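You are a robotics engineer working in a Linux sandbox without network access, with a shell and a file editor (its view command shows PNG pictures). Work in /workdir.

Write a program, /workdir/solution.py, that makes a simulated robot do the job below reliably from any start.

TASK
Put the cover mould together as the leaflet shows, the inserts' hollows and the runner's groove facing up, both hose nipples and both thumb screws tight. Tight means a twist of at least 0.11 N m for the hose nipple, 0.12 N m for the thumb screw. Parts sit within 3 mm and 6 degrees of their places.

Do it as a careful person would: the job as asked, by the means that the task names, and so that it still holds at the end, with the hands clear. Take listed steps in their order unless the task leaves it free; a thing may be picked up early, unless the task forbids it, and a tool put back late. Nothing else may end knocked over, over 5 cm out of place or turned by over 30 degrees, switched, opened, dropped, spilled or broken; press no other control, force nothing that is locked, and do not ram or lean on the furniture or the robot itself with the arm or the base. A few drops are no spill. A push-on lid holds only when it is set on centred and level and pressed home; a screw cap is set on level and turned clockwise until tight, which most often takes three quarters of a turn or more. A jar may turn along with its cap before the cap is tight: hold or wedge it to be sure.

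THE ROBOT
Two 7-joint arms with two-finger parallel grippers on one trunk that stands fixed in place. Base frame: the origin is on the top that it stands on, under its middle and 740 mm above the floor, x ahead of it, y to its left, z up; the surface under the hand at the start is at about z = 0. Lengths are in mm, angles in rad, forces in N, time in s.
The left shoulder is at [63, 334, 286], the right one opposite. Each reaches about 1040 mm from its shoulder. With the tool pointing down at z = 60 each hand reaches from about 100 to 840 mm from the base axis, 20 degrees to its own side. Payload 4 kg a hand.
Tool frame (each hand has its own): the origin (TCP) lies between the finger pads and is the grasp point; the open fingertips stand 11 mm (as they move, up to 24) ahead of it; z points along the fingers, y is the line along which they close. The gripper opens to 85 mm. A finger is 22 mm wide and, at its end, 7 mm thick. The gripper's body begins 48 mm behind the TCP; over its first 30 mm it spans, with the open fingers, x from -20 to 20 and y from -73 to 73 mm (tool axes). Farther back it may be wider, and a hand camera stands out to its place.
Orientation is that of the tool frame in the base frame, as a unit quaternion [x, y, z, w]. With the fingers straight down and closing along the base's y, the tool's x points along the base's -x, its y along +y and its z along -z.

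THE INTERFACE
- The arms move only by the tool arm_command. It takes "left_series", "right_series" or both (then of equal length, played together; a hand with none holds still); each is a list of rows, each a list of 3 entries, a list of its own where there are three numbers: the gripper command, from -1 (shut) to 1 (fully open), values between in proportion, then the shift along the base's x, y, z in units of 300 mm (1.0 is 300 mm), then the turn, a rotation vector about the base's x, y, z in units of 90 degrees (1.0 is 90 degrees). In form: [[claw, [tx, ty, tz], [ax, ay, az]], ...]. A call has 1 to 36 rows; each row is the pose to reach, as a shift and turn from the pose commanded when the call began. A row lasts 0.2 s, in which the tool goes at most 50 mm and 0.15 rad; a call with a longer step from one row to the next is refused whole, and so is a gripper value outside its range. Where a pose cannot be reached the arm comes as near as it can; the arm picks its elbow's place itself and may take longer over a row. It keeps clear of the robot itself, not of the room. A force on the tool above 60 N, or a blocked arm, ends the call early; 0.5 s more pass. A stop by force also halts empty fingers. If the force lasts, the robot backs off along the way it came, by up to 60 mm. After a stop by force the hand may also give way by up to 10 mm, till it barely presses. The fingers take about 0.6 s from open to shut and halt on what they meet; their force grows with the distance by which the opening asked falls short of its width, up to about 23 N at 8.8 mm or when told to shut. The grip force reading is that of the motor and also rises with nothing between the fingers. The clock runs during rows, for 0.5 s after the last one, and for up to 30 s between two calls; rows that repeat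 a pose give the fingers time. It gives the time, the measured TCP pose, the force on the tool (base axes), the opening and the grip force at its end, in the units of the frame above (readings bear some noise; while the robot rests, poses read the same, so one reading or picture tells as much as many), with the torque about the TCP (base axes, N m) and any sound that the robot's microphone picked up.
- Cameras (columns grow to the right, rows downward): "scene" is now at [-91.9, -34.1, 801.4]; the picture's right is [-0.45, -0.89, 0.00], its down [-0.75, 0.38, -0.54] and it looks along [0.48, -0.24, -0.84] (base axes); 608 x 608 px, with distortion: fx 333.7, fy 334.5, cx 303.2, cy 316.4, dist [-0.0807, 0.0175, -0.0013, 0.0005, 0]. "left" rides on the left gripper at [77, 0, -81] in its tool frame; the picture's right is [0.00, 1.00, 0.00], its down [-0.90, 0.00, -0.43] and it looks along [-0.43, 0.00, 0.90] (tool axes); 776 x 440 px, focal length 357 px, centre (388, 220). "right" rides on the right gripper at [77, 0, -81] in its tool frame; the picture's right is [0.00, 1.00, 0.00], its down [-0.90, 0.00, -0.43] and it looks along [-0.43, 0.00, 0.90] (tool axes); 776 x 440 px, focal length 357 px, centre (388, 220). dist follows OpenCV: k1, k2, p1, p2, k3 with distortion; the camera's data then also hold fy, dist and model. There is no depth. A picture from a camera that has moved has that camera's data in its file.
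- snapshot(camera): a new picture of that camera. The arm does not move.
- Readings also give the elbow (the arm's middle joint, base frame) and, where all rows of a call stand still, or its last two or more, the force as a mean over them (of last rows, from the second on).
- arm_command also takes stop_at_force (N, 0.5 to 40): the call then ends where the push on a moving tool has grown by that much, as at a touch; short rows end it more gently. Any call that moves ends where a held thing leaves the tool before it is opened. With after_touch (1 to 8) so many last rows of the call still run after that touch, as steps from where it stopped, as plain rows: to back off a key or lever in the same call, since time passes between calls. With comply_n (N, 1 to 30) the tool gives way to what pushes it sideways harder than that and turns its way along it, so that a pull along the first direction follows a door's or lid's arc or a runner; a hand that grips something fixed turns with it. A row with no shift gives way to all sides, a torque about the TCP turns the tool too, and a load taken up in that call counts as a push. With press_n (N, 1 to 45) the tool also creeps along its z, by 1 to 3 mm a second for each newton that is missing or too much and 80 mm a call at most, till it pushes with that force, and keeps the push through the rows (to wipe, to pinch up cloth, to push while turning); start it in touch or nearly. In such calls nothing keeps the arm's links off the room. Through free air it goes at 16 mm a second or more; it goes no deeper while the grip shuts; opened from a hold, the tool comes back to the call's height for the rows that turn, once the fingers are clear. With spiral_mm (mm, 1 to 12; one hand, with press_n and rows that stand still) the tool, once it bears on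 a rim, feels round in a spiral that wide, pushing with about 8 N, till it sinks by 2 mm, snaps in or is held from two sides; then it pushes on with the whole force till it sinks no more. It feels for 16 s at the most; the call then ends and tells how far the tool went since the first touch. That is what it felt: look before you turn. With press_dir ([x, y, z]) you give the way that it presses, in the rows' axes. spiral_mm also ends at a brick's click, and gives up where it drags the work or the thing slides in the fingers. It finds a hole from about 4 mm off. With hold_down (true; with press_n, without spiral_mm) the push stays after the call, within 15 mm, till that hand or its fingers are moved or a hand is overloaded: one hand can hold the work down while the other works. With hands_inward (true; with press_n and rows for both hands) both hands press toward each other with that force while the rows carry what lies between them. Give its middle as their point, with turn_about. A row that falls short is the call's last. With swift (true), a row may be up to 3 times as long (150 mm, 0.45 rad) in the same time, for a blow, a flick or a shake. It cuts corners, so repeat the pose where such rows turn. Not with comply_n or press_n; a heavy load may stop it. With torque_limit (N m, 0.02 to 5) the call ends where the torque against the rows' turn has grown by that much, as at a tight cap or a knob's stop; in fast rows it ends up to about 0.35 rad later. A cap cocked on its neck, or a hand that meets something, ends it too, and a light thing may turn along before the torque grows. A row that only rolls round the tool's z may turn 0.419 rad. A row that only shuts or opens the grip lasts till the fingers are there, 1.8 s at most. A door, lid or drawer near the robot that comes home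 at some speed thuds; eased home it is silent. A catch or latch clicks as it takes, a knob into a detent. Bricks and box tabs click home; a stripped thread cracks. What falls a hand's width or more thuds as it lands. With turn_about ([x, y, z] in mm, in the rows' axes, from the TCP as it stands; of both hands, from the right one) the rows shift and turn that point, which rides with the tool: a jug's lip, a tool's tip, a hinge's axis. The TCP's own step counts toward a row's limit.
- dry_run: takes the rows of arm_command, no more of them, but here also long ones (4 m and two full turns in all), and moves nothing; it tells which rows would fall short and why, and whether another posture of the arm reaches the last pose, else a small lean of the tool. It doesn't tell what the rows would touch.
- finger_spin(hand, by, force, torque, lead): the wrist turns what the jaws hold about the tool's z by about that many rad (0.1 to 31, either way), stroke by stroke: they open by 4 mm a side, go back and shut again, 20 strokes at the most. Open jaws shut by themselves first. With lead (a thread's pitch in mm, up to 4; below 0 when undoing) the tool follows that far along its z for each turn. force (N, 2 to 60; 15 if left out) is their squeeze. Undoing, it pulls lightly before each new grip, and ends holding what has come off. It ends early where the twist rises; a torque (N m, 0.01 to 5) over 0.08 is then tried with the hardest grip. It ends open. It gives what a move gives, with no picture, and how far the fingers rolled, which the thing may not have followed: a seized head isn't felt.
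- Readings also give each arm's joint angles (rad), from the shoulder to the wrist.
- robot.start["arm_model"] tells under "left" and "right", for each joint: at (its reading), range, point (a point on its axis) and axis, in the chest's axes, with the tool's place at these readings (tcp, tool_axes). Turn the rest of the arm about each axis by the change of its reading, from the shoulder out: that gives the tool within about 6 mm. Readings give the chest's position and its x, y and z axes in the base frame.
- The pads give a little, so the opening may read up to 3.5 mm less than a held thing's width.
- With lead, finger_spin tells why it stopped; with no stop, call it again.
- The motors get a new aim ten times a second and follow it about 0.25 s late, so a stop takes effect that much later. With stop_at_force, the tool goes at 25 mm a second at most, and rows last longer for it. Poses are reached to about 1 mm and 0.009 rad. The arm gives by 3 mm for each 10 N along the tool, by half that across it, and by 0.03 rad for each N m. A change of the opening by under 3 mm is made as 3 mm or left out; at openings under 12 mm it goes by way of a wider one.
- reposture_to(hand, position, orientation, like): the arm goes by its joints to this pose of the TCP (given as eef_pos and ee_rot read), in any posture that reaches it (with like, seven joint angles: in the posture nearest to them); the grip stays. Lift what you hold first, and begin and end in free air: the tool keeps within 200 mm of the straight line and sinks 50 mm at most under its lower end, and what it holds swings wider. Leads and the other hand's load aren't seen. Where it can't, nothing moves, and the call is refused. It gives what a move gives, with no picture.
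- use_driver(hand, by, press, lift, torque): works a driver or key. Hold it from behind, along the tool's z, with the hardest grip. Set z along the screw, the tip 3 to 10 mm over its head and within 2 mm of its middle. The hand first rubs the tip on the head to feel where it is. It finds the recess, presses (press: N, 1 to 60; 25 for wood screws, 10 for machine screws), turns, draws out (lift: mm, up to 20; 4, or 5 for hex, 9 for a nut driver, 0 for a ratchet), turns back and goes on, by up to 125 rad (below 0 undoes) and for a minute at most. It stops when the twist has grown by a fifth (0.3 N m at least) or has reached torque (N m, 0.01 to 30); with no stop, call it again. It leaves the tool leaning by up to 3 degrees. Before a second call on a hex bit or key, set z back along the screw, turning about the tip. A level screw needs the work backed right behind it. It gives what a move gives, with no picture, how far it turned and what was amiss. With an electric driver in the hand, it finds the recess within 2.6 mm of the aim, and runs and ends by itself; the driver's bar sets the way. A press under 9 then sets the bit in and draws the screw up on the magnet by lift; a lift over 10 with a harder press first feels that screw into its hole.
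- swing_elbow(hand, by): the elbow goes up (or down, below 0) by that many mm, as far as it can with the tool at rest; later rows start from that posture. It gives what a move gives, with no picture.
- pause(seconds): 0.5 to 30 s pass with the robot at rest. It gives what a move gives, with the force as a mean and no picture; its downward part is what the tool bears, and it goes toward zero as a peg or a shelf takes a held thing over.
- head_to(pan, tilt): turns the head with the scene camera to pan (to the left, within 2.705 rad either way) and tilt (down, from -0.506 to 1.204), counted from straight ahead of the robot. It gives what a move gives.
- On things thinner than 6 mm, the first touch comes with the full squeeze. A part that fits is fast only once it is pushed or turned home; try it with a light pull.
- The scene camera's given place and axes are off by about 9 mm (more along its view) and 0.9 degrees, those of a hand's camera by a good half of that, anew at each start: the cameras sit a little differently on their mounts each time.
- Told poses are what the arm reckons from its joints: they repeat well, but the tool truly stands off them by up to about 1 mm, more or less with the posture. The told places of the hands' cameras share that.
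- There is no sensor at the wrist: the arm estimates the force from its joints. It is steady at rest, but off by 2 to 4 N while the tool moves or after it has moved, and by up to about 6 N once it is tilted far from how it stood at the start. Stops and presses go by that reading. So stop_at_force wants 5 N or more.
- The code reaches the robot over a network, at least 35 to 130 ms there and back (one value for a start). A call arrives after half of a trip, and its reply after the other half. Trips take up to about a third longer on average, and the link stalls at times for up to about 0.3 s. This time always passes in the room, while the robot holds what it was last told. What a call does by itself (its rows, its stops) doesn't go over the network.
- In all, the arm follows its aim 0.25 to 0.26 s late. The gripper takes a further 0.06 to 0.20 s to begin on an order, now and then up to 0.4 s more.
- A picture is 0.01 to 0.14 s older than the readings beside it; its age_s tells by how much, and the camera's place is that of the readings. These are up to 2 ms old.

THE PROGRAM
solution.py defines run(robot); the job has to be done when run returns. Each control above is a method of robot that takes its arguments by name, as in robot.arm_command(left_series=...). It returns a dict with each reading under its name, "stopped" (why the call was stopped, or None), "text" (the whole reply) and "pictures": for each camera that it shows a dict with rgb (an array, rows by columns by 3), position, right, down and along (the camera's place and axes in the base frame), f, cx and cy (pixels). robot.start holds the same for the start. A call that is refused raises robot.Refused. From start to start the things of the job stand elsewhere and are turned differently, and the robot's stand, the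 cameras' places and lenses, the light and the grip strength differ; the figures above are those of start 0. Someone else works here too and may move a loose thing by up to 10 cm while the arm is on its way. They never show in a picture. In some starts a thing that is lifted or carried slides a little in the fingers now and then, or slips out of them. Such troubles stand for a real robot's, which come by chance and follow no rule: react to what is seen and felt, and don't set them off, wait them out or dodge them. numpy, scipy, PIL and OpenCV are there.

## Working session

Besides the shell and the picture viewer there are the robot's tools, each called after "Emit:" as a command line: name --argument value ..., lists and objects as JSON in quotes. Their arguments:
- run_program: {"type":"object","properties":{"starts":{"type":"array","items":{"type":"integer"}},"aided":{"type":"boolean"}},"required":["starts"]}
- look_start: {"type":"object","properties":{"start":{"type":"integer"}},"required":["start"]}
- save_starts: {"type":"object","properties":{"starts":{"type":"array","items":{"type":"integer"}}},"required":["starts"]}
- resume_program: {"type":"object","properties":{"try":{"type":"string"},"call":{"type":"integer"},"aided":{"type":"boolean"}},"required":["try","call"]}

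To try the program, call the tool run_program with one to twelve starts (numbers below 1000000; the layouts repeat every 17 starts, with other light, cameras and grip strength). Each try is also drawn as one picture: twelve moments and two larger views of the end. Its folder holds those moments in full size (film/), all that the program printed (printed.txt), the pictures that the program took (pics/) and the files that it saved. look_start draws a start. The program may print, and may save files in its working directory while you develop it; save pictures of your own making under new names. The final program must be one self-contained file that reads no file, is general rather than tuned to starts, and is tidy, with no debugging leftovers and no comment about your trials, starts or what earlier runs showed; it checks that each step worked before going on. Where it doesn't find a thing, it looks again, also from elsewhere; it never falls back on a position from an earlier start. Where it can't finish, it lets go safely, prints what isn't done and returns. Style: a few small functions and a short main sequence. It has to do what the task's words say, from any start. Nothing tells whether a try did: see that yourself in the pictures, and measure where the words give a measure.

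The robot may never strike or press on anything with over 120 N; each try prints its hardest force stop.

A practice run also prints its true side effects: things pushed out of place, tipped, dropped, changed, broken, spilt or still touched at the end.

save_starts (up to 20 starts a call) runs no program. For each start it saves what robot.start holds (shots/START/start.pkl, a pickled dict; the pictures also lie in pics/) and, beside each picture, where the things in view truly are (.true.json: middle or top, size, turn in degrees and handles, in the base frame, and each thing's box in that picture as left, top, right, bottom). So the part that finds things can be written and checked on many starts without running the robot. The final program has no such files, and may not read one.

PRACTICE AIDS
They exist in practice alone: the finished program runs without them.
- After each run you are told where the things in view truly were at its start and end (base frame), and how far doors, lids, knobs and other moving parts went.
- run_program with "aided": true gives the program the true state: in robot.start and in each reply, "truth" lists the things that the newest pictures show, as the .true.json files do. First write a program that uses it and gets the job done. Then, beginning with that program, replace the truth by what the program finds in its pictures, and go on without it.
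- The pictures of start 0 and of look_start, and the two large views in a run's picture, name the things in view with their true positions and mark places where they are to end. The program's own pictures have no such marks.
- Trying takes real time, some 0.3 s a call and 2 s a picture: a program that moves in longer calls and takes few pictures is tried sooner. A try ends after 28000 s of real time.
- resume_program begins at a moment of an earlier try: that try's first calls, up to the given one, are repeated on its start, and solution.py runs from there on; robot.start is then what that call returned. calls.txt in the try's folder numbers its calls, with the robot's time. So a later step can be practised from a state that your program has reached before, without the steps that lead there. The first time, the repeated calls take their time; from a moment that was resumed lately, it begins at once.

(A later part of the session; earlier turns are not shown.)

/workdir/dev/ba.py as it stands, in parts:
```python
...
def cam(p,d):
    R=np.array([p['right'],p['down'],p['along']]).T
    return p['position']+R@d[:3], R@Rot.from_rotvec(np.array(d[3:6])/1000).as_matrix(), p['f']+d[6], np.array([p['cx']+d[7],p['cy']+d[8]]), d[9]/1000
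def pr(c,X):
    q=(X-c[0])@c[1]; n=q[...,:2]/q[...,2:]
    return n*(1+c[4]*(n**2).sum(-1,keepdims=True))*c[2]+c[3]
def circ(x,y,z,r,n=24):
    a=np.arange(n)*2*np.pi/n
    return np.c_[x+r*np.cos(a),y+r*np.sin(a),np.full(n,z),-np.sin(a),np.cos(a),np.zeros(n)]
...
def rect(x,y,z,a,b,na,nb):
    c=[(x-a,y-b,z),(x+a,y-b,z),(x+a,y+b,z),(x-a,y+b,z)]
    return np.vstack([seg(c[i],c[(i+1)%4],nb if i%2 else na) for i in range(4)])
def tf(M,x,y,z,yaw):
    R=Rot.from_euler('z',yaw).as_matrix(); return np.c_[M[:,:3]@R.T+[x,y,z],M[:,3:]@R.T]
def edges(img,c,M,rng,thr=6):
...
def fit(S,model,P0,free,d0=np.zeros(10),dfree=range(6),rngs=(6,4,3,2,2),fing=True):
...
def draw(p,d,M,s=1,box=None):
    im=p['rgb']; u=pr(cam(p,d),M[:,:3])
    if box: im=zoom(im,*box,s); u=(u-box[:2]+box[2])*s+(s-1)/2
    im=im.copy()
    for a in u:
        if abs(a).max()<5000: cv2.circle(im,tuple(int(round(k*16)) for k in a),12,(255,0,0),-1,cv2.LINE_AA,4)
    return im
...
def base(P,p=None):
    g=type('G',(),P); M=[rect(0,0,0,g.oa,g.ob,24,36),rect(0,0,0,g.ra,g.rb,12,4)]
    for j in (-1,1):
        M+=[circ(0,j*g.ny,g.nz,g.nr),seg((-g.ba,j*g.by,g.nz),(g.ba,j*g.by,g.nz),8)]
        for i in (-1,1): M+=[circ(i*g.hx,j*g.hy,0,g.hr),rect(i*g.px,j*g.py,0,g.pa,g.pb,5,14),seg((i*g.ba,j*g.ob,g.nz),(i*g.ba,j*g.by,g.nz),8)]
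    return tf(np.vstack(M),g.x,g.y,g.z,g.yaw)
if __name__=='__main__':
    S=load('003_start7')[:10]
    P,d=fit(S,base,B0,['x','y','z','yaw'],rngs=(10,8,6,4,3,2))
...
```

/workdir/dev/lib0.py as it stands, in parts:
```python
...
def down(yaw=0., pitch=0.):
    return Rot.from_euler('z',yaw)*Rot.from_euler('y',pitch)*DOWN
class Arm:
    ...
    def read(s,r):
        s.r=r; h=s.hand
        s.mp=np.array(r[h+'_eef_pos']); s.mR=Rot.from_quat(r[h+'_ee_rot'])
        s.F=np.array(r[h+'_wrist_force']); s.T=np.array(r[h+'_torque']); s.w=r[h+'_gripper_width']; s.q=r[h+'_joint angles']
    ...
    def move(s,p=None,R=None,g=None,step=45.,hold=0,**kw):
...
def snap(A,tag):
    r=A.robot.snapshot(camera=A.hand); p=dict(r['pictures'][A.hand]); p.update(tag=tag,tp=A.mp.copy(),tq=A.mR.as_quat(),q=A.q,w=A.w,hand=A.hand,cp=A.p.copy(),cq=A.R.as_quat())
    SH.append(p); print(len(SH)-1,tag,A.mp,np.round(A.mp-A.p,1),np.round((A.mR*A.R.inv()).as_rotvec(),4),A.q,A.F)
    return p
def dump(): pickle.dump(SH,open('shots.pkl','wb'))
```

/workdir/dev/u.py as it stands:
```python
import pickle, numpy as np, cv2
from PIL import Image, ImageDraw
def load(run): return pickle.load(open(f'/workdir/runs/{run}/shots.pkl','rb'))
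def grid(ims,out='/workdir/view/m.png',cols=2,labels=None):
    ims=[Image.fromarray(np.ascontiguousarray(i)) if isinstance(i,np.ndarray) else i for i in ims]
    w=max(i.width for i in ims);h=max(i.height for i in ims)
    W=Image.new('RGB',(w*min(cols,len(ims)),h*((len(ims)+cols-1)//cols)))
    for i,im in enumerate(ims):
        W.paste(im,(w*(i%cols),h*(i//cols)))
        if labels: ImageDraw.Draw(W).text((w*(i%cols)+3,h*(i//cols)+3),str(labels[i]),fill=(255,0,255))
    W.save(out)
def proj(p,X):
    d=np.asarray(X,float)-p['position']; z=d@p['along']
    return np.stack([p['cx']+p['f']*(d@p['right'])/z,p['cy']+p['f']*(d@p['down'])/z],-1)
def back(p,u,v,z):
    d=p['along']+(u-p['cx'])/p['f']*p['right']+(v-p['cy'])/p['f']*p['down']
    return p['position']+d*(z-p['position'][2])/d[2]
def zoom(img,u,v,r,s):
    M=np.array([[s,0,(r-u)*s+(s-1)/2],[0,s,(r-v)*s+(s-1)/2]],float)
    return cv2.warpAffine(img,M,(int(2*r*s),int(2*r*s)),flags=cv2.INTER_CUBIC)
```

View /workdir/view/m.png

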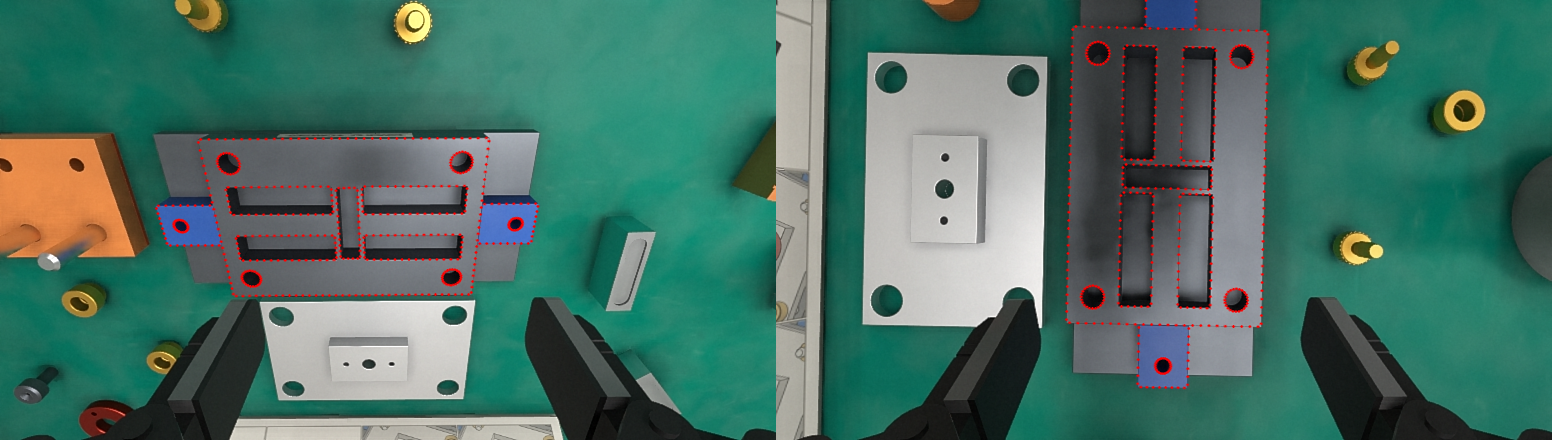

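```bash
cd /workdir/dev; cat > ba2.py <<'EOF'
from ba import *
S=load('003_start7')[:10]
P=dict(x=299.27,y=-21.05,z=30,yaw=-.004,hx=46,hy=78,hr=7.35,px=19,py=47,pa=10.5,pb=36.5,ra=28.5,rb=7.5,oa=62.5,ob=95,ny=121,nr=5,nz=0,ba=16,by=135)
M=base(P); d0=np.array([-2.023,-1.622,1.121,6.018,2.633,10.65,0,0,0,0])
for nI in (0,1,3,4):
    x=np.r_[np.tile(d0[:6],10),np.zeros(nI)]
    D=lambda x,i: np.r_[x[6*i:6*i+6],x[60:],np.zeros(4-nI)]
    for rng in (3,2,1.5):
        E=[]
        for i,p in enumerate(S):
            e,n,ok=edges(p['rgb'],cam(p,D(x,i)),M,rng); ok&=~((e[:,1]>292)&(abs(e[:,0]-394)>120)); E.append((e,n,ok))
        res=lambda x:[((pr(cam(p,D(x,i)),M[:,:3])-e)*n).sum(1)[ok] for i,(p,(e,n,ok)) in enumerate(zip(S,E))]
        r=least_squares(lambda x:np.hstack(res(x)),x,loss='cauchy',f_scale=.25); x=r.x
    print(nI,x[60:],r.cost,[round(float(np.median(abs(a))),2) for a in res(x)])
    if nI in(0,4):
      for i,p in enumerate(S):
        c=cam(p,D(x,i)); c0=cam(p,np.r_[x[:60].reshape(10,6).mean(0),D(x,i)[6:]]); X=np.array([P['x'],P['y'],30])
        print(D(x,i)[:6], c0[0]+c0[1]@(c[1].T@(X-c[0]))-X)
EOF
time python3 ba2.py
```

```text
0 [] 86.57524463235873 [0.18, 0.13, 0.2, 0.15, 0.16, 0.16, 0.17, 0.16, 0.12, 0.2]
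[-2.565 -1.486  1.174  5.527  3.651 10.596] [-0.265  0.253  0.028]
[-3.238 -0.668  0.936  9.979  8.01  10.737] [ 0.024 -0.133  0.01 ]
[-2.365 -0.125  0.874 10.085  4.045 11.144] [-0.184 -0.294 -0.333]
[-3.616 -1.319  1.075  7.98   8.948 11.451] [0.127 0.175 0.118]
[-2.326 -0.477  0.867  8.731  2.104  9.934] [-0.35  -0.318 -0.323]
[-2.888 -1.454  0.994  7.05   6.282 11.049] [ 0.08   0.134 -0.017]
[-1.988 -0.893  0.642  6.585  1.437  9.715] [-0.001 -0.466 -0.394]
[-3.099 -2.599  0.933  4.116  7.037 10.847] [-0.243  0.552 -0.061]
[-2.585 -2.632  1.012  1.917  6.046 10.753] [0.177 0.322 0.133]
[-2.706 -1.474  1.397  8.812  5.23  10.066] [-0.412  0.497  0.094]
1 [1.09] 86.55585698399997 [0.18, 0.13, 0.2, 0.15, 0.16, 0.16, 0.17, 0.16, 0.12, 0.2]
3 [1.17  0.686 0.225] 86.39591357870373 [0.18, 0.13, 0.2, 0.15, 0.16, 0.16, 0.18, 0.15, 0.11, 0.2]
4 [ 0.527  0.202 -0.859  8.277] 83.20523884181544 [0.17, 0.14, 0.18, 0.13, 0.16, 0.15, 0.17, 0.15, 0.12, 0.18]
[-1.764 -1.301  0.458  8.541  1.205 10.475] [-0.193  0.228 -0.083]
[-2.28  -1.463  0.241  8.876  4.625 10.672] [ 0.052 -0.168 -0.127]
[-2.239  0.559  0.108 14.909  4.146 11.689] [-0.134 -0.272 -0.492]
[-2.799 -1.438  0.44   9.735  6.099 11.371] [0.144 0.165 0.089]
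[-2.226 -0.635  0.307 10.405  2.285  9.791] [-0.354 -0.343 -0.226]
[-2.798 -1.516  0.381  9.089  6.443 11.032] [0.063 0.144 0.019]
[-2.072 -1.245  0.049  7.497  2.36   9.867] [-0.015 -0.456 -0.33 ]
[-3.507 -2.647  0.287  6.171  9.269 10.766] [-0.274  0.526 -0.102]
[-3.138 -2.505  0.418  4.721  8.906 10.65 ] [0.146 0.284 0.078]
[-2.91  -1.611  0.702 10.52   6.578 10.045] [-0.417  0.483  0.038]
real	0m6.250s
user	0m11.403s
sys	0m0.154s
```

```bash
cd /workdir/dev; python3 -c "
from u import *
S=load('003_start7')
print(back(S[1],410,32,22),back(S[1],224,22,22),back(S[20],654,180,30),back(S[20],0,140,0),back(S[20],215,318,0),back(S[20],400,326,0),back(S[20],510,225,0),back(S[17],93,295,0),back(S[17],660,290,0),back(S[20],452,332,0))
"
cat >> lib0.py <<'EOF'
L1,L2,L3=420.8,314.4,309.5
SIGN={'left':np.array([-1,1,1,1,1,1,1]),'right':np.array([1,1,-1,1,-1,1,-1])}
SHO={'left':np.array([60,330,285.8]),'right':np.array([60,-330,285.8])}
def ik(hand,p,R,sw=0.):
    S=SHO[hand]; Rm=R.as_matrix(); W=np.array(p)-L3*Rm[:,2]; d=np.linalg.norm(W-S); u=(W-S)/d
    q4=np.arccos(np.clip((d*d-L1*L1-L2*L2)/(2*L1*L2),-1,1)); a=(d*d+L1*L1-L2*L2)/(2*d); h=np.sqrt(max(L1*L1-a*a,0))
    side=np.cross([0,0,1],u); side/=np.linalg.norm(side); up=np.cross(u,side)
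    E=a*u+h*(np.cos(sw)*up+np.sin(sw)*side)
    q1=np.arctan2(E[1],E[0]); q2=np.arccos(E[2]/L1)
    f=Rot.from_euler('ZY',[q1,q2]).inv().apply(W-S-E); q3=np.arctan2(f[1],f[0])
    e=(Rot.from_euler('Y',-q4)*Rot.from_euler('ZYZ',[q1,q2,q3]).inv()*R*Rot.from_euler('Z',np.pi)).as_euler('ZYZ')
    if abs(e[0])>2.4: e=np.array([e[0]+np.pi,-e[1],e[2]+np.pi]); e=(e+np.pi)%(2*np.pi)-np.pi
    return np.r_[q1,q2,q3,q4,e]*SIGN[hand]
def go(A,p,R,sw=0.):
    q=ik(A.hand,p,R,sw); t=A.r['t']
    try: r=A.robot.reposture_to(hand=A.hand,position=list(map(float,p)),orientation=list(R.as_quat()),like=list(q))
    except A.robot.Refused as e:
        print('REFUSED',p,q.round(2),e); return False
    A.read(r); A.p=np.array(p,float); A.R=R
    print('go',np.round(p),'dt',round(r['t']-t,1),q.round(2),(A.q-q).round(2),(A.mp-A.p).round(1),r['stopped'])
    return True
def golook(A,target,dist,yaw,pitch,sw=0):
    R=down(yaw,pitch); c=np.array(target)-R.apply([-0.43,0,0.903])*dist
    return go(A,c-R.apply([77,0,-81]),R,sw)
EOF
cd ..; cat dev/lib0.py > solution.py; cat >> solution.py <<'EOF'
import time
def run(robot):
    L=Arm(robot,'left'); R=Arm(robot,'right')
    t0=time.time()
    go(L,[300,500,330],down(-1))
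    print(L.r['text'])
    print(robot.dry_run(right_series=[[1,[0,0,-.5],[0,0,0]],[1,[-1,-.5,-.8],[0,0,0]]]))
    for name,t in (('plate',[448,-10,15]),('ring',[546,-291,10]),('sprue',[475,-328,30]),('bush',[379,-253,18]),('pillar',[310,-240,64]),('nipple',[175,22,30]),('screw',[495,-215,30]),('ins',[343,196,30])):
        for yaw,pitch in ((-1.2,0),(-0.6,-0.5),(-2.0,0.25),(2.6,0) if t[0]<400 else (1.,0)):
            if golook(R,t,185,yaw,pitch,0.15): snap(R,name)
    print('real',time.time()-t0)
    # wall test
    go(R,[335,-300,150],down(-1.57),.2)
    go(R,[335,-420,150],down(-1.57),.2)
    go(R,[335,-300,150],down(-1.57),.2)
    go(R,[300,0,100],down(-1.57),0)
    for d in ([0,0,-20],[.3,0,0],[.3,0,0],[.3,0,0],[-.3,0,0],[-.3,0,0],[0,.3,0],[0,.3,0],[0,-.3,0],[0,-.3,0],[0,0,0],[0,0,-5],[0,0,-5],[0,0,0],[0,0,5]):
        R.move(R.p+d,hold=1); print(d,R.mp,(R.mp-R.p).round(1),R.F,R.r['t'])
    print('real',time.time()-t0)
    dump()
EOF
```

```text
[174.40618099  23.44875861  22.        ] [168.45135973 -99.97355932  22.        ] [ 490.69080189 -206.2584295    30.        ] [ 502.90481302 -443.67330255    0.        ] [ 724.15617939 -448.3761149     0.        ] [ 749.18984042 -278.82806073    0.        ] [ 565.20038676 -225.15590015    0.        ] [ 583.92471734 -252.65398186    0.        ] [571.26753561 204.88668508   0.        ] [ 769.99540649 -224.99739857    0.        ]
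```

Emit:
run_program --starts '[7]' --aided true

```text
start 7: the program ran to its end; ended at 257 s after 84 calls; force stops 1, the hardest at 83 N; side effects: none; picture: runs/004_start7/film.png
truly, at the start (base frame, mm): runner bar middle [256.0, 289.0, 15.0], turned 76.0 degrees; cavity insert middle [484.0, 261.0, 15.0], turned -140.0 degrees; cavity insert middle [362.0, 361.0, 15.0], turned -165.0 degrees; cavity insert middle [343.0, 196.0, 15.0], turned -179.0 degrees; cavity insert middle [189.0, 373.0, 15.0], turned 142.0 degrees; guide pillar middle [310.0, -213.0, 34.0], turned -90.0 degrees; guide pillar middle [310.0, -263.0, 34.0], turned -90.0 degrees; guide pillar middle [310.0, -313.0, 34.0], turned -90.0 degrees; guide pillar middle [310.0, -363.0, 34.0], turned -90.0 degrees; top plate middle [448.0, -10.0, 10.0], turned -90.0 degrees; guide bush middle [379.0, -253.0, 9.0], turned 60.0 degrees; guide bush middle [335.0, -416.0, 9.0], turned -91.0 degrees; guide bush middle [100.0, -71.0, 9.0], turned -119.0 degrees; guide bush middle [447.0, -202.0, 9.0], turned -18.0 degrees; sprue bush middle [475.0, -328.0, 15.0], turned 107.0 degrees; locating ring middle [546.0, -291.0, 5.0], turned 21.0 degrees
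truly, at the end (base frame, mm): runner bar middle [256.0, 289.0, 15.0], turned 76.0 degrees; cavity insert middle [484.0, 261.0, 15.0], turned -140.0 degrees; cavity insert middle [362.0, 361.0, 15.0], turned -165.0 degrees; cavity insert middle [343.0, 196.0, 15.0], turned -179.0 degrees; cavity insert middle [189.0, 373.0, 15.0], turned 142.0 degrees; guide pillar middle [310.0, -213.0, 34.0], turned -90.0 degrees; guide pillar middle [310.0, -263.0, 34.0], turned -90.0 degrees; guide pillar middle [310.0, -313.0, 34.0], turned -90.0 degrees; guide pillar middle [310.0, -363.0, 34.0], turned -90.0 degrees; top plate middle [448.0, -10.0, 10.0], turned -90.0 degrees; guide bush middle [379.0, -253.0, 9.0], turned 60.0 degrees; guide bush middle [335.0, -416.0, 9.0], turned -91.0 degrees; guide bush middle [100.0, -71.0, 9.0], turned -119.0 degrees; guide bush middle [447.0, -202.0, 9.0], turned -18.0 degrees; sprue bush middle [475.0, -328.0, 15.0], turned 107.0 degrees; locating ring middle [546.0, -291.0, 5.0], turned 21.0 degrees
16  104.29783224] [1.45 1.03 0.17 0.97 0.32 1.35 1.1 ] it found no way there; nothing moved
go [335. 179. 114.] dt 2.8 [ 1.21  0.68  0.23  1.6  -0.28  0.64  0.3 ] [ 0.   -0.01  0.    0.01  0.    0.   -0.  ] [-0.6 -0.4  0.3] None
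29 ins [334.6 178.5 114.3] [-0.6 -0.4  0.3] [-0.0038 -0.0027 -0.0008] [1.211, 0.672, 0.234, 1.606, -0.279, 0.644, 0.302] [-1.  -0.5 -2.1]
go [345. 195. 116.] dt 6.0 [ 1.17  0.85  0.19  1.18 -0.16  1.12 -1.51] [ 0.01 -0.01  0.01  0.01 -0.01 -0.01  0.01] [ 0.2 -0.4 -0.3] None
30 ins [345.4 194.3 115.8] [ 0.2 -0.4 -0.3] [ 0.0014 -0.0025 -0.0013] [1.173, 0.846, 0.208, 1.194, -0.169, 1.115, -1.503] [-0.1  0.3 -1.6]
real 177.6533043384552
go [ 335 -300  150] dt 10.1 [ 0.78  0.24  0.8   2.26 -0.26  0.73  1.76] [ 0.   -0.03 -0.    0.02  0.04 -0.   -0.03] [0.2 0.3 0.3] None
go [ 335 -420  150] dt 2.1 [ 0.3   0.26  0.73  2.23 -0.26  0.74  2.18] [ 0.26 -0.03  0.05  0.07  0.18 -0.09 -0.29] [ 2.9 24.1 -4.4] stopped (right hand): the force on the tool passed its limit at 83 N (the readings are from after the stop); the commanded pose is now the measured one
go [ 335 -300  150] dt 1.5 [ 0.78  0.24  0.8   2.26 -0.26  0.73  1.76] [ 0.01 -0.03  0.01  0.02  0.02 -0.   -0.01] [-0.3  0.4  0. ] None
go [300   0 100] dt 4.0 [ 0.94  0.52 -0.    1.93 -0.    0.69  0.63] [ 0.01  0.    0.02 -0.   -0.01  0.01  0.01] [0.1 0.3 0.1] None
[0, 0, -20] [299.7   0.   80. ] [-0.3  0.   0. ] [-0.8 -0.1 -1.3] 243.3
[0.3, 0, 0] [ 2.998e+02 -1.000e-01  8.010e+01] [-0.5 -0.1  0.1] [-0.9 -0.1 -1.3] 244.3
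[0.3, 0, 0] [ 3.008e+02 -1.000e-01  8.010e+01] [ 0.2 -0.1  0.1] [-1.   0.1 -1.2] 245.2
[0.3, 0, 0] [300.8   0.   80.2] [-0.1  0.   0.2] [-0.9  0.  -1.2] 246.2
[-0.3, 0, 0] [300.8   0.   80.2] [0.2 0.  0.2] [-1.   0.2 -1.2] 247.1
[-0.3, 0, 0] [300.8   0.   80.2] [0.5 0.  0.2] [-1.1  0.1 -1.3] 248.1
[0, 0.3, 0] [300.8   0.   80.2] [ 0.5 -0.3  0.2] [-1.   0.1 -1.3] 249.0
[0, 0.3, 0] [300.8   0.   80.2] [ 0.5 -0.6  0.2] [-1.   0.  -1.3] 250.0
[0, -0.3, 0] [300.8   0.   80.2] [ 0.5 -0.3  0.2] [-1.   0.  -1.3] 250.9
[0, -0.3, 0] [300.8   0.   80.2] [0.5 0.  0.2] [-1.   0.2 -1.3] 251.9
[0, 0, 0] [300.8   0.   80.2] [0.5 0.  0.2] [-1.   0.1 -1.3] 252.8
[0, 0, -5] [300.4   0.   74.9] [ 0.1  0.  -0.1] [-1.7 -0.5 -0.5] 253.8
[0, 0, -5] [ 3.004e+02 -1.000e-01  6.970e+01] [ 0.1 -0.1 -0.3] [-0.4  0.8 -0.8] 254.7
[0, 0, 0] [300.5   0.   69.8] [ 0.2  0.  -0.2] [-0.3  0.9 -0.8] 255.7
[0, 0, 5] [ 3.001e+02 -3.000e-01  7.520e+01] [-0.2 -0.3  0.2] [-0.6  2.2 -1.4] 256.6
real 199.1552062034607
```

```bash
cd /workdir; grep -v -E '^[0-9]+ [a-z]+ ' runs/004_start7/printed.txt | cut -c1-900 | grep -v -E '^(right|chest|head)'
```

```text
go [300 500 330] dt 12.4 [ 2.53  0.03  3.14  1.82  0.    1.36 -1.53] [-0.5   0.02 -0.4   0.01 -0.02 -0.    0.11] [ 0.4 -0.7  0.5] None
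t: 12.4
left_eef_pos: [300.4, 499.3, 330.5]
left_ee_rot: [0.482, 0.876, 0.002, 0.0]
left_wrist_force: [-0.3, 1.4, 0.2]
left_torque: [-0.02, 0.04, -0.14]
left_gripper_width: 85.2
left_gripper_force: 0.0
left_joint angles: [2.026, 0.054, 2.745, 1.831, -0.019, 1.356, -1.414]
left_elbow: [65.0, 299.9, 706.0]
{'stopped': None, 'text': 'right hand would fall short: row 2 (row 2: joint 4 at its end (1 is at the shoulder); short by 123.0 mm and 0.0 rad; no clear posture reaches the last pose from here; it does with the tool turned by [-0.367, 0.367, 0.0] rad about the base axes)', 'right hand would fall short': 'row 2 (row 2: joint 4 at its end (1 is at the shoulder); short by 123.0 mm and 0.0 rad; no clear posture reaches the last pose from here; it does with the tool turned by [-0.367, 0.367, 0.0] rad about the base axes)', 'truth': [{'name': 'runner bar', 'centre': [256.0, 289.0, 15.0], 'size': [14.0, 56.0, 30.0], 'yaw': 76.0, 'tilt': 0, 'foot_top_z': [0.0, 30.0]}, {'name': 'cavity insert', 'centre': [484.0, 261.0, 15.0], 'size': [72.0, 20.0, 30.0], 'yaw': -140.0, 'tilt': 0, 'foot_top_z': [0.0, 30.0]}, {'name': 'cavity insert', 'centre': [362.0, 361.0, 15.0], 'size': [72.0, 20.0, 30.0], 'yaw'
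go [447.  -8. 101.] dt 16.1 [ 0.84  0.69  0.23  1.6  -0.19  0.88  1.4 ] [-0.02 -0.01 -0.02  0.    0.02  0.   -0.01] [-0.3  0.  -0.2] None
go [412.  15.  89.] dt 2.8 [1.22 0.74 0.22 1.7  0.49 0.82 1.13] [-0.01 -0.01 -0.01  0.01  0.01 -0.   -0.01] [-0.3 -0.3 -0.4] None
go [440. -27.  99.] dt 3.8 [ 0.78  0.57  0.27  1.91 -0.57  0.54  1.05] [-0.03 -0.01 -0.03  0.01  0.04 -0.01 -0.03] [ 0.1 -0.4  0.3] None
go [447. -12. 101.] dt 11.4 [ 0.83  0.68  0.23  1.61 -0.19  0.87 -2.67] [ 0.03 -0.01  0.04  0.01 -0.03  0.    0.03] [-0.1  0.  -0.1] None
go [ 545. -289.   96.] dt 14.1 [ 0.24  0.67  0.24  1.66 -0.2   0.83  2.03] [-0.04 -0.01 -0.05  0.01  0.04 -0.01 -0.04] [-0.1  0.1 -0.3] None
go [ 510. -266.   84.] dt 4.3 [0.62 0.58 0.27 2.14 1.04 0.32 1.15] [-0.   -0.01 -0.    0.   -0.    0.    0.01] [-0.   0.4  0.3] None
go [ 538. -308.   94.] dt 5.5 [ 0.06  0.62  0.25  1.81 -0.59  0.74  1.73] [-0.03 -0.01 -0.04  0.    0.03 -0.01 -0.02] [0.5 0.3 0.1] None
go [ 545. -293.   96.] dt 11.5 [ 0.23  0.66  0.24  1.67 -0.2   0.83 -2.05] [ 0.01 -0.    0.02  0.01 -0.01  0.    0.02] [0.1 0.3 0.1] None
go [ 474. -326.  116.] dt 12.7 [ 0.22  0.51  0.29  1.9  -0.21  0.76  2.13] [-0.04 -0.01 -0.06  0.01  0.04 -0.01 -0.04] [-0.2 -0.6  0.2] None
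go [ 439. -303.  104.] dt 5.2 [0.67 0.44 0.34 2.37 1.32 0.28 0.89] [-0.   -0.01 -0.    0.01  0.01  0.01 -0.01] [-0.4 -0.3  0.2] None
go [ 467. -345.  114.] dt 5.8 [ 0.    0.49  0.31  2.01 -0.61  0.72  1.88] [ 0.03 -0.02 -0.04  0.02  0.1  -0.01 -0.06] [-14.2  14.8  -4.3] stopped (right hand): the arm was blocked (forearm on something outside); the commanded pose is now the measured one
go [ 474. -330.  116.] dt 11.6 [ 0.21  0.51  0.29  1.9  -0.21  0.76 -1.94] [ 0.01 -0.01  0.02  0.01 -0.01 -0.    0.02] [ 0.1 -0.1 -0.5] None
go [ 378. -251.  104.] dt 12.0 [ 0.53  0.4   0.37  2.18 -0.25  0.6   1.96] [ 0.01 -0.01  0.02  0.01 -0.   -0.    0.01] [ 0.4 -0.1  0.2] None
go [ 343. -228.   92.] dt 5.0 [1.12 0.44 0.34 2.49 1.17 0.38 0.6 ] [-0.03 -0.01 -0.03  0.01  0.01  0.01 -0.  ] [-0.  -0.3 -0.2] None
go [ 371. -270.  102.] dt 6.5 [ 0.29  0.36  0.4   2.34 -0.81  0.53  1.95] [-0.05 -0.01 -0.06  0.01  0.04 -0.02 -0.04] [-0.3 -0.2 -0.3] None
go [ 381. -254.  104.] dt 7.8 [ 0.51  0.4   0.36  2.18 -0.25  0.6  -0.51] [-0.   -0.01  0.    0.01  0.01 -0.    0.  ] [ 0.2  0.1 -0.3] None
go [ 309. -238.  150.] dt 7.5 [ 0.96  0.2   0.7   2.29 -0.19  0.71  1.82] [-0.01 -0.03 -0.02  0.02  0.03 -0.   -0.03] [ 0.  -0.1  0.1] None
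go [ 274. -215.  138.] dt 3.5 [1.61 0.25 0.56 2.51 0.7  0.59 0.86] [ 0.   -0.02  0.01  0.02  0.02 -0.   -0.  ] [-0.  -0.3  0. ] None
go [ 302. -257.  148.] dt 4.5 [ 0.98  0.14  1.06  2.46 -0.63  0.62  1.73] [-0.05 -0.05 -0.06  0.02  0.07 -0.02 -0.06] [-0.1  0.3  0.1] None
go [ 312. -241.  150.] dt 7.5 [ 0.94  0.2   0.69  2.29 -0.19  0.71 -0.65] [ 0.01 -0.02  0.01  0.02  0.02  0.   -0.01] [0.5 0.  0.1] None
go [174.  24. 116.] dt 5.2 [ 1.51  0.44  0.33  2.03 -0.22  0.7   0.9 ] [-0.05 -0.01 -0.05  0.    0.04  0.   -0.03] [-0.2 -0.2 -0.3] None
go [139.  47. 104.] dt 2.2 [1.82 0.68 0.24 1.78 0.29 1.03 0.74] [ 0.01 -0.01  0.02  0.01 -0.01 -0.01  0.01] [ 0.4 -0.4  0.1] None
go [167.   5. 114.] dt 2.9 [ 1.66  0.32  0.44  2.34 -0.4   0.28  0.27] [-0.05 -0.02 -0.05  0.01  0.08 -0.   -0.07] [-0.5 -0.4  0.8] None
go [177.  21. 116.] dt 6.0 [ 1.5   0.44  0.34  2.04 -0.22  0.7  -1.57] [ 0.   -0.01  0.01  0.01 -0.01  0.    0.01] [ 0.6  0.2 -0.4] None
go [ 494. -213.  116.] dt 10.5 [ 0.45  0.57  0.27  1.78 -0.2   0.82  1.86] [-0.04 -0.01 -0.05  0.    0.03 -0.   -0.03] [ 0.1 -0.2 -0.3] None
go [ 459. -190.  104.] dt 3.6 [0.9  0.53 0.29 2.13 0.8  0.46 1.17] [ 0.01 -0.01  0.01  0.01 -0.   -0.01  0.01] [ 0.1 -0.6 -0.2] None
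go [ 487. -232.  114.] dt 4.9 [ 0.29  0.5   0.3   1.97 -0.62  0.67  1.59] [-0.01 -0.01 -0.02  0.    0.03 -0.   -0.02] [ 0.4 -0.2 -0.1] None
go [ 494. -217.  116.] dt 11.7 [ 0.44  0.57  0.27  1.78 -0.2   0.82 -2.22] [ 0.01 -0.01  0.03  0.01 -0.02 -0.    0.02] [ 0.2 -0.2 -0.3] None
go [342. 198. 116.] dt 9.8 [ 1.17  0.86  0.19  1.17 -0.16  1.12  0.97] [-0.03 -0.01 -0.06  0.    0.05 -0.   -0.03] [-0.6  0.4  0. ] None
REFUSED [307.10219228 220.5590116  104.29783224] [1.45 1.03 0.17 0.97 0.32 1.35 1.1 ] it found no way there; nothing moved
go [335. 179. 114.] dt 2.8 [ 1.21  0.68  0.23  1.6  -0.28  0.64  0.3 ] [ 0.   -0.01  0.    0.01  0.    0.   -0.  ] [-0.6 -0.4  0.3] None
go [345. 195. 116.] dt 6.0 [ 1.17  0.85  0.19  1.18 -0.16  1.12 -1.51] [ 0.01 -0.01  0.01  0.01 -0.01 -0.01  0.01] [ 0.2 -0.4 -0.3] None
real 177.6533043384552
go [ 335 -300  150] dt 10.1 [ 0.78  0.24  0.8   2.26 -0.26  0.73  1.76] [ 0.   -0.03 -0.    0.02  0.04 -0.   -0.03] [0.2 0.3 0.3] None
go [ 335 -420  150] dt 2.1 [ 0.3   0.26  0.73  2.23 -0.26  0.74  2.18] [ 0.26 -0.03  0.05  0.07  0.18 -0.09 -0.29] [ 2.9 24.1 -4.4] stopped (right hand): the force on the tool passed its limit at 83 N (the readings are from after the stop); the commanded pose is now the measured one
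go [ 335 -300  150] dt 1.5 [ 0.78  0.24  0.8   2.26 -0.26  0.73  1.76] [ 0.01 -0.03  0.01  0.02  0.02 -0.   -0.01] [-0.3  0.4  0. ] None
go [300   0 100] dt 4.0 [ 0.94  0.52 -0.    1.93 -0.    0.69  0.63] [ 0.01  0.    0.02 -0.   -0.01  0.01  0.01] [0.1 0.3 0.1] None
[0, 0, -20] [299.7   0.   80. ] [-0.3  0.   0. ] [-0.8 -0.1 -1.3] 243.3
[0.3, 0, 0] [ 2.998e+02 -1.000e-01  8.010e+01] [-0.5 -0.1  0.1] [-0.9 -0.1 -1.3] 244.3
[0.3, 0, 0] [ 3.008e+02 -1.000e-01  8.010e+01] [ 0.2 -0.1  0.1] [-1.   0.1 -1.2] 245.2
[0.3, 0, 0] [300.8   0.   80.2] [-0.1  0.   0.2] [-0.9  0.  -1.2] 246.2
[-0.3, 0, 0] [300.8   0.   80.2] [0.2 0.  0.2] [-1.   0.2 -1.2] 247.1
[-0.3, 0, 0] [300.8   0.   80.2] [0.5 0.  0.2] [-1.1  0.1 -1.3] 248.1
[0, 0.3, 0] [300.8   0.   80.2] [ 0.5 -0.3  0.2] [-1.   0.1 -1.3] 249.0
[0, 0.3, 0] [300.8   0.   80.2] [ 0.5 -0.6  0.2] [-1.   0.  -1.3] 250.0
[0, -0.3, 0] [300.8   0.   80.2] [ 0.5 -0.3  0.2] [-1.   0.  -1.3] 250.9
[0, -0.3, 0] [300.8   0.   80.2] [0.5 0.  0.2] [-1.   0.2 -1.3] 251.9
[0, 0, 0] [300.8   0.   80.2] [0.5 0.  0.2] [-1.   0.1 -1.3] 252.8
[0, 0, -5] [300.4   0.   74.9] [ 0.1  0.  -0.1] [-1.7 -0.5 -0.5] 253.8
[0, 0, -5] [ 3.004e+02 -1.000e-01  6.970e+01] [ 0.1 -0.1 -0.3] [-0.4  0.8 -0.8] 254.7
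[0, 0, 0] [300.5   0.   69.8] [ 0.2  0.  -0.2] [-0.3  0.9 -0.8] 255.7
[0, 0, 5] [ 3.001e+02 -3.000e-01  7.520e+01] [-0.2 -0.3  0.2] [-0.6  2.2 -1.4] 256.6
real 199.1552062034607
```

```bash
cd /workdir/dev; cat > k3.py <<'EOF'
from u import *
from scipy.spatial.transform import Rotation as Rot
np.set_printoptions(precision=3,suppress=True,linewidth=150)
def fk(m,q):
    R=np.eye(3);t=np.zeros(3);P=[];A=[]
    for a,p,d in zip(np.array(m['axis']),np.array(m['point']),np.array(q)-m['at']):
        a=a/np.linalg.norm(a)
        P.append(R@p+t);A.append(R@a)
        Ri=Rot.from_rotvec(a*d).as_matrix(); t=t+R@(p-Ri@p); R=R@Ri
    return R@m['tcp']+t,R@np.array(m['tool_axes']).T,np.array(P),np.array(A)
st=pickle.load(open('../shots/7/start.pkl','rb')); m=st['arm_model']['right']
def follow(m,q0,q1,W=np.ones(7),n=30):
    t0,R0,_,_=fk(m,q0);t1,R1,_,_=fk(m,q1); rv=Rot.from_matrix(R1@R0.T).as_rotvec(); q=np.array(q0)
    for s in np.r_[np.linspace(0,1,n)[1:],1,1]:
        t,R,P,A=fk(m,q); J=np.r_[np.cross(A,t-P).T/300,A.T]
        e=np.r_[(t0+(t1-t0)*s-t)/300,Rot.from_matrix(Rot.from_rotvec(rv*s).as_matrix()@R0@R.T).as_rotvec()]
        q=q+W*(np.linalg.pinv(J*W)@e)
    return q
if __name__=='__main__':
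  S=load('003_start7')
  Q=[[0.175, 0.298, -0.538, 1.672, 0.648, 0.86, 2.142],[0.452, 0.457, -0.517, 1.454, 0.766, 1.033, 1.932],[0.688, 0.656, -0.487, 1.122, 0.824, 1.222, 1.88],[0.29, 0.344, -0.442, 1.932, 0.895, 0.634, 1.789],[0.524, 0.501, -0.452, 1.691, 0.915, 0.84, 1.665]]
  for QQ in (Q,[p['q'] for p in S[:6]]):
    for a,b in zip(QQ,QQ[1:]): print(np.array(b),np.array(b)-follow(m,a,b))
  a=st['left_joint angles'];b=[-1.635, 0.389, -1.658, 1.742, 0.387, 1.442, 3.063]; print(a,b,follow(st['arm_model']['left'],a,b))
  for s in range(17):
    st=pickle.load(open(f'../shots/{s}/start.pkl','rb')); print(s,np.round(st['left_joint angles'],1),np.round(st['right_joint angles'],1),st['right_elbow'])
EOF
python3 k3.py; python3 -c "
from u import *
S=load('004_start7')
T=dict((('plate',[448,-10,15]),('ring',[546,-291,5]),('sprue',[475,-328,20]),('bush',[379,-253,10]),('pillar',[310,-213,44]),('nipple',[173,22,20]),('screw',[490,-208,18]),('ins',[343,196,20])))
ims=[]
for i,p in enumerate(S[4:28]):
    if i%4==3: continue
    u,v=proj(p,T[p['tag']]); r=66 if p['tag'] in('ring','pillar') else 44; ims.append(zoom(p['rgb'],u,v,r,132/r))
grid(ims,cols=6)"
```

```text
[ 0.452  0.457 -0.517  1.454  0.766  1.033  1.932] [-0.001  0.    -0.002 -0.     0.001  0.001 -0.001]
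[ 0.688  0.656 -0.487  1.122  0.824  1.222  1.88 ] [ 0. -0.  0.  0. -0. -0.  0.]
[ 0.29   0.344 -0.442  1.932  0.895  0.634  1.789] [-0.002  0.    -0.002 -0.     0.001  0.001 -0.001]
[ 0.524  0.501 -0.452  1.691  0.915  0.84   1.665] [-0.002  0.001 -0.003 -0.     0.002  0.001 -0.001]
[ 0.298  0.817 -0.723  1.456  0.164  1.304  2.164] [-0.001  0.001 -0.003 -0.     0.002  0.    -0.002]
[ 0.316  0.482 -0.915  1.883  0.452  1.002  2.517] [ 0.01  -0.007  0.017  0.    -0.011 -0.005  0.011]
[ 0.548  0.935 -0.78   1.237  0.429  1.6    2.641] [-0.001  0.001 -0.003 -0.     0.002  0.001 -0.001]
[ 0.077  0.763 -1.372  1.857  0.803  1.23   3.03 ] [-0.064  0.15  -0.22  -0.002  0.17   0.132 -0.173]
[ 0.637  1.021 -1.094  1.332  0.84   1.744  3.002] [-0.011  0.019 -0.041 -0.001  0.026  0.021 -0.02 ]
[-0.354, 0.473, -0.824, 1.597, 0.361, 1.234, 2.606] [-1.635, 0.389, -1.658, 1.742, 0.387, 1.442, 3.063] [-1.155  0.046 -0.779  1.75   0.028  1.358  3.514]
0 [ 0.7  0.8  0.1  0.6 -0.   1.7  2.5] [-1.5 -0.4 -0.8  2.1 -0.3  1.3 -2.4] [34.0, -176.1, 675.9]
1 [ 0.8  0.4 -0.1  1.5  0.   1.3  2.3] [-2.2 -0.8 -1.3  1.7 -0.7  1.7 -2.2] [233.0, -94.9, 589.2]
2 [ 0.1  0.4 -0.5  1.5  0.2  1.3  2.5] [-1.9 -0.8 -1.2  1.7 -0.7  1.7 -2.4] [152.9, -43.0, 579.1]
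3 [ 0.7  0.8  0.1  0.6 -0.1  1.7  2.5] [-1.4  0.4  0.3  1.4 -0.1  1.4 -1.5] [88.0, -495.1, 672.0]
4 [ 0.7  0.8  0.1  0.6 -0.   1.7  2.5] [-1.4  0.4  0.3  1.4 -0.1  1.3 -1.5] [87.0, -496.9, 671.1]
5 [ 0.6  0.8 -0.2  0.6  0.1  1.7  2.4] [-0.3 -0.  -0.   1.8 -0.   1.4 -2.9] [52.0, -333.1, 706.9]
6 [ 0.9  0.7  0.1  1.1 -0.1  1.4  2.4] [-1.3  0.4  0.4  1.5 -0.2  1.3 -1.4] [106.8, -507.1, 665.1]
7 [-0.4  0.5 -0.8  1.6  0.4  1.2  2.6] [ 0.1  0.4 -0.6  1.5  0.2  1.3  2.4] [222.0, -327.0, 674.1]
8 [ 0.6  0.7 -0.2  0.8  0.1  1.6  2.5] [-0.6  0.4  0.2  1.4 -0.1  1.4 -2.4] [183.8, -422.9, 677.2]
9 [ 0.1  0.4 -0.5  1.4  0.2  1.4  2.5] [-0.4  0.1 -0.7  1.6  0.1  1.4  2.8] [99.0, -353.2, 703.9]
10 [ 0.3  0.4 -0.5  1.5  0.2  1.3  2.4] [ 0.7  0.7  1.2  1.5 -0.6  1.4 -2.6] [269.9, -165.9, 612.0]
11 [-0.3  0.4 -0.6  1.6  0.2  1.2  2.8] [-0.2  0.3 -0.7  1.7  0.2  1.2  2.5] [193.1, -357.7, 683.6]
12 [ 0.7  0.8  0.1  0.6 -0.   1.7  2.5] [-0.2  0.1  0.4  1.7 -0.   1.4 -2.6] [83.1, -340.0, 706.1]
13 [ 0.2  0.6 -0.5  1.2  0.3  1.4  2.5] [-1.8 -0.6 -1.   1.9 -0.5  1.6 -2.3] [100.0, -107.0, 640.1]
14 [ 0.8  0.4 -0.1  1.5  0.   1.2  2.3] [ 0.2  0.2  0.8  1.7 -0.1  1.3 -2.6] [139.0, -321.9, 699.1]
15 [ 0.8  0.4 -0.1  1.5  0.1  1.3  2.3] [-0.1  0.3  0.6  1.6 -0.2  1.3 -2.4] [186.0, -343.9, 686.9]
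16 [ 0.8  0.6  0.1  0.8 -0.   1.7  2.4] [-1.4 -0.4 -0.8  2.  -0.3  1.4 -2.4] [32.1, -169.0, 674.0]
```

View /workdir/view/m.png

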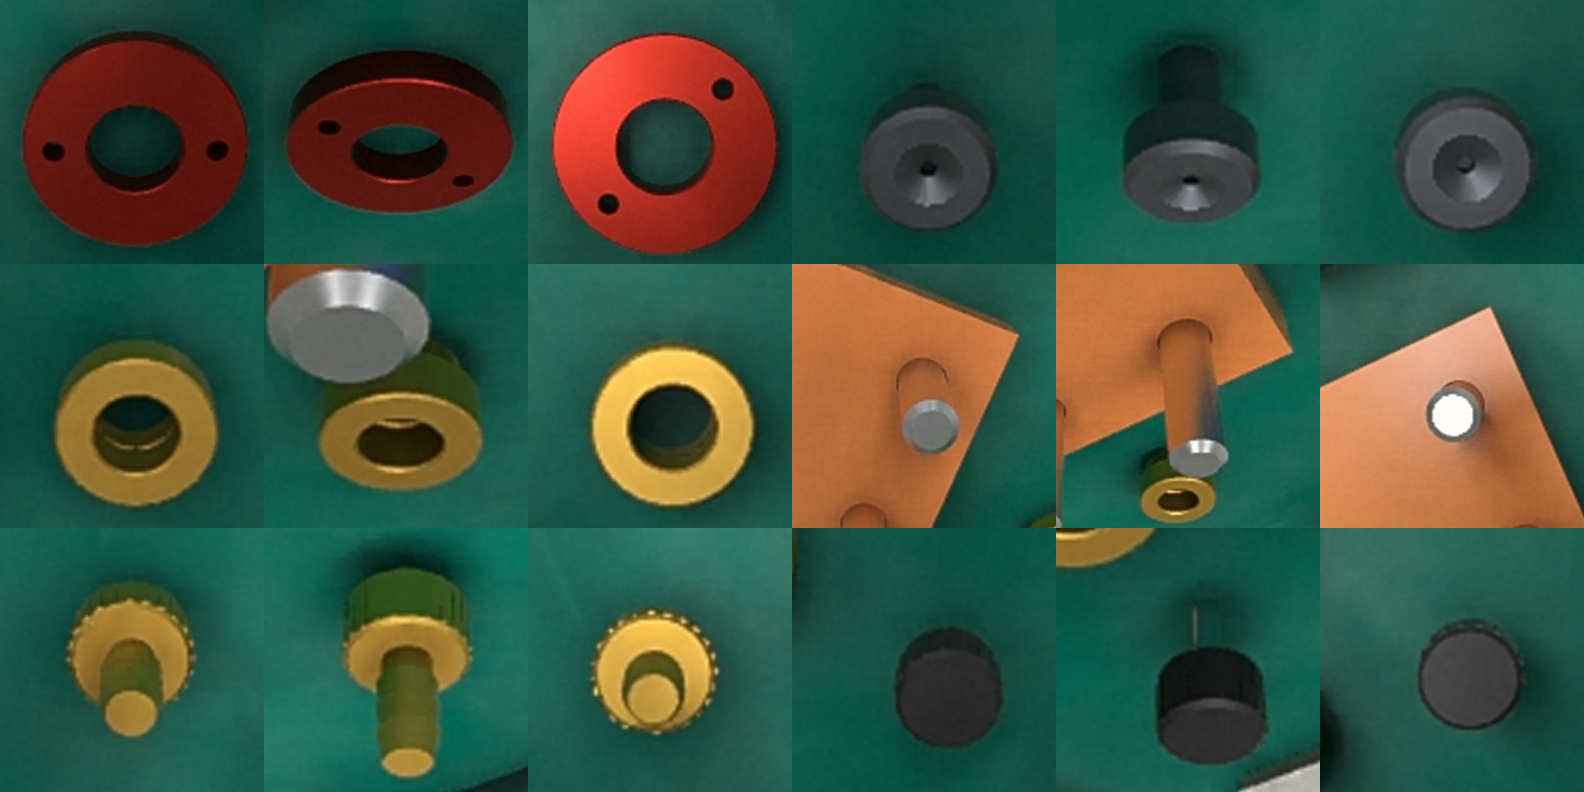

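```bash
cd /workdir/dev; cat > ba3.py <<'EOF'
from ba import *
S=load('004_start7'); d=np.array([-2.6,-1.4,1.0,7.0,5.,10.65,0,0,0,0])
G=lambda P:type('G',(),P)
def plate(P,p=None):
    g=G(P); M=[rect(0,0,g.z,g.oa,g.ob,24,36),rect(0,0,g.bz,g.ba,g.bb,12,16),circ(0,0,g.bz,g.cr)]
    for j in (-1,1):
        M+=[circ(0,j*g.sy,g.bz,g.sr,12)]
        for i in (-1,1): M+=[circ(i*g.hx,j*g.hy,g.z,g.hr)]
    return tf(np.vstack(M),g.x,g.y,0,g.yaw)
def ring(P,p=None):
    g=G(P); return tf(np.vstack([circ(0,0,g.z,g.R,48),circ(0,0,g.z,g.r),circ(g.d,0,g.z,g.hr,12),circ(-g.d,0,g.z,g.hr,12)]),g.x,g.y,0,g.yaw)
def two(P,p=None):
    g=G(P); return tf(np.vstack([circ(0,0,g.z,g.R,48),circ(0,0,g.z2,g.r)]),g.x,g.y,0,0)
ims=[]
def do(tag,model,P,box,first=('x','y')):
    V=[p for p in S if p['tag']==tag]; print(tag)
    import io,contextlib
    with contextlib.redirect_stdout(io.StringIO()): P,_=fit(V,model,P,first,d,[],rngs=(8,6,4,3))
    P,_=fit(V,model,P,list(P),d,[],rngs=(4,3,2,1.5))
    return P
do('plate',plate,dict(x=448,y=-10,yaw=0,z=10,oa=62.5,ob=95,bz=20,ba=22,bb=35,cr=6.3,sy=21,sr=2.7,hx=46,hy=78,hr=11),0,('x','y','yaw'))
do('ring',ring,dict(x=546,y=-291,yaw=.366,z=10,R=28.5,r=12.5,d=21,hr=2.8),0)
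Q={}
Q['bush']=do('bush',two,dict(x=379,y=-253,z=18,R=14,r=7.5,z2=18),0)
Q['sprue']=do('sprue',two,dict(x=475,y=-328,z=29,R=12,r=1.5,z2=26),0)
Q['nipple']=do('nipple',two,dict(x=173,y=21,z=20,R=10.5,r=4.2,z2=40),0)
Q['screw']=do('screw',two,dict(x=488,y=-206,z=28,R=9,r=9,z2=28),0)
Q['pillar']=do('pillar',two,dict(x=310,y=-213,z=62,R=7,r=5,z2=64),0)
for tag,prof in dict(bush=[(14,18),(14,8),(10.5,0)],sprue=[(12,29),(12,18),(6,0)],nipple=[(11,20),(11,8),(4.7,0),(4.2,40)],screw=[(9,28),(9,16),(2.5,0)],pillar=[(7,62),(7,24)]).items():
    p=[p for p in S if p['tag']==tag][1]; q=Q[tag]; M=np.vstack([circ(q['x'],q['y'],z,r,16) for r,z in prof]); u=pr(cam(p,d),M[:,:3]).mean(0)
    ims.append(draw(dict(p,rgb=(255*(p['rgb']/255)**.6).astype('u1')),d,M,5 if tag!='pillar' else 4,(*u,40 if tag!='pillar' else 50)))
p=load('003_start7')[13]; ims.append(zoom(p['rgb'],205,300,66,3))
grid(ims,cols=3)
EOF
python3 ba3.py | grep -v ^cam
```

```text
plate
x=447.12 y=-10.55 yaw=-0.0028 z=7.37 oa=62.85 ob=95.58 bz=19.05 ba=21.79 bb=36.00 cr=6.36 sy=21.14 sr=2.78 hx=46.29 hy=78.52 hr=11.34
[(286, 0.23), (270, 0.56), (292, 0.13), (290, 0.13)]
ring
x=545.14 y=-291.35 yaw=0.3652 z=8.93 R=28.96 r=12.60 d=21.21 hr=2.76
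[(96, 0.51), (96, 0.38), (96, 0.36), (96, 0.18)]
bush
x=378.56 y=-254.34 z=17.03 R=13.72 r=7.71 z2=16.96
[(72, 0.54), (71, 0.48), (72, 0.11), (72, 0.07)]
sprue
x=474.14 y=-329.21 z=26.72 R=11.80 r=1.37 z2=27.02
[(71, 0.13), (64, 0.53), (58, 0.51), (64, 0.12)]
nipple
x=170.28 y=23.25 z=18.14 R=10.30 r=4.11 z2=39.56
[(58, 0.1), (56, 1.03), (70, 0.12), (65, 0.13)]
screw
x=492.11 y=-207.30 z=29.00 R=9.00 r=9.02 z2=28.97
[(65, 0.43), (69, 0.27), (58, 0.17), (52, 0.11)]
pillar
x=309.31 y=-213.70 z=61.14 R=7.04 r=5.16 z2=63.79
[(64, 0.18), (62, 0.44), (70, 0.14), (65, 0.39)]
```

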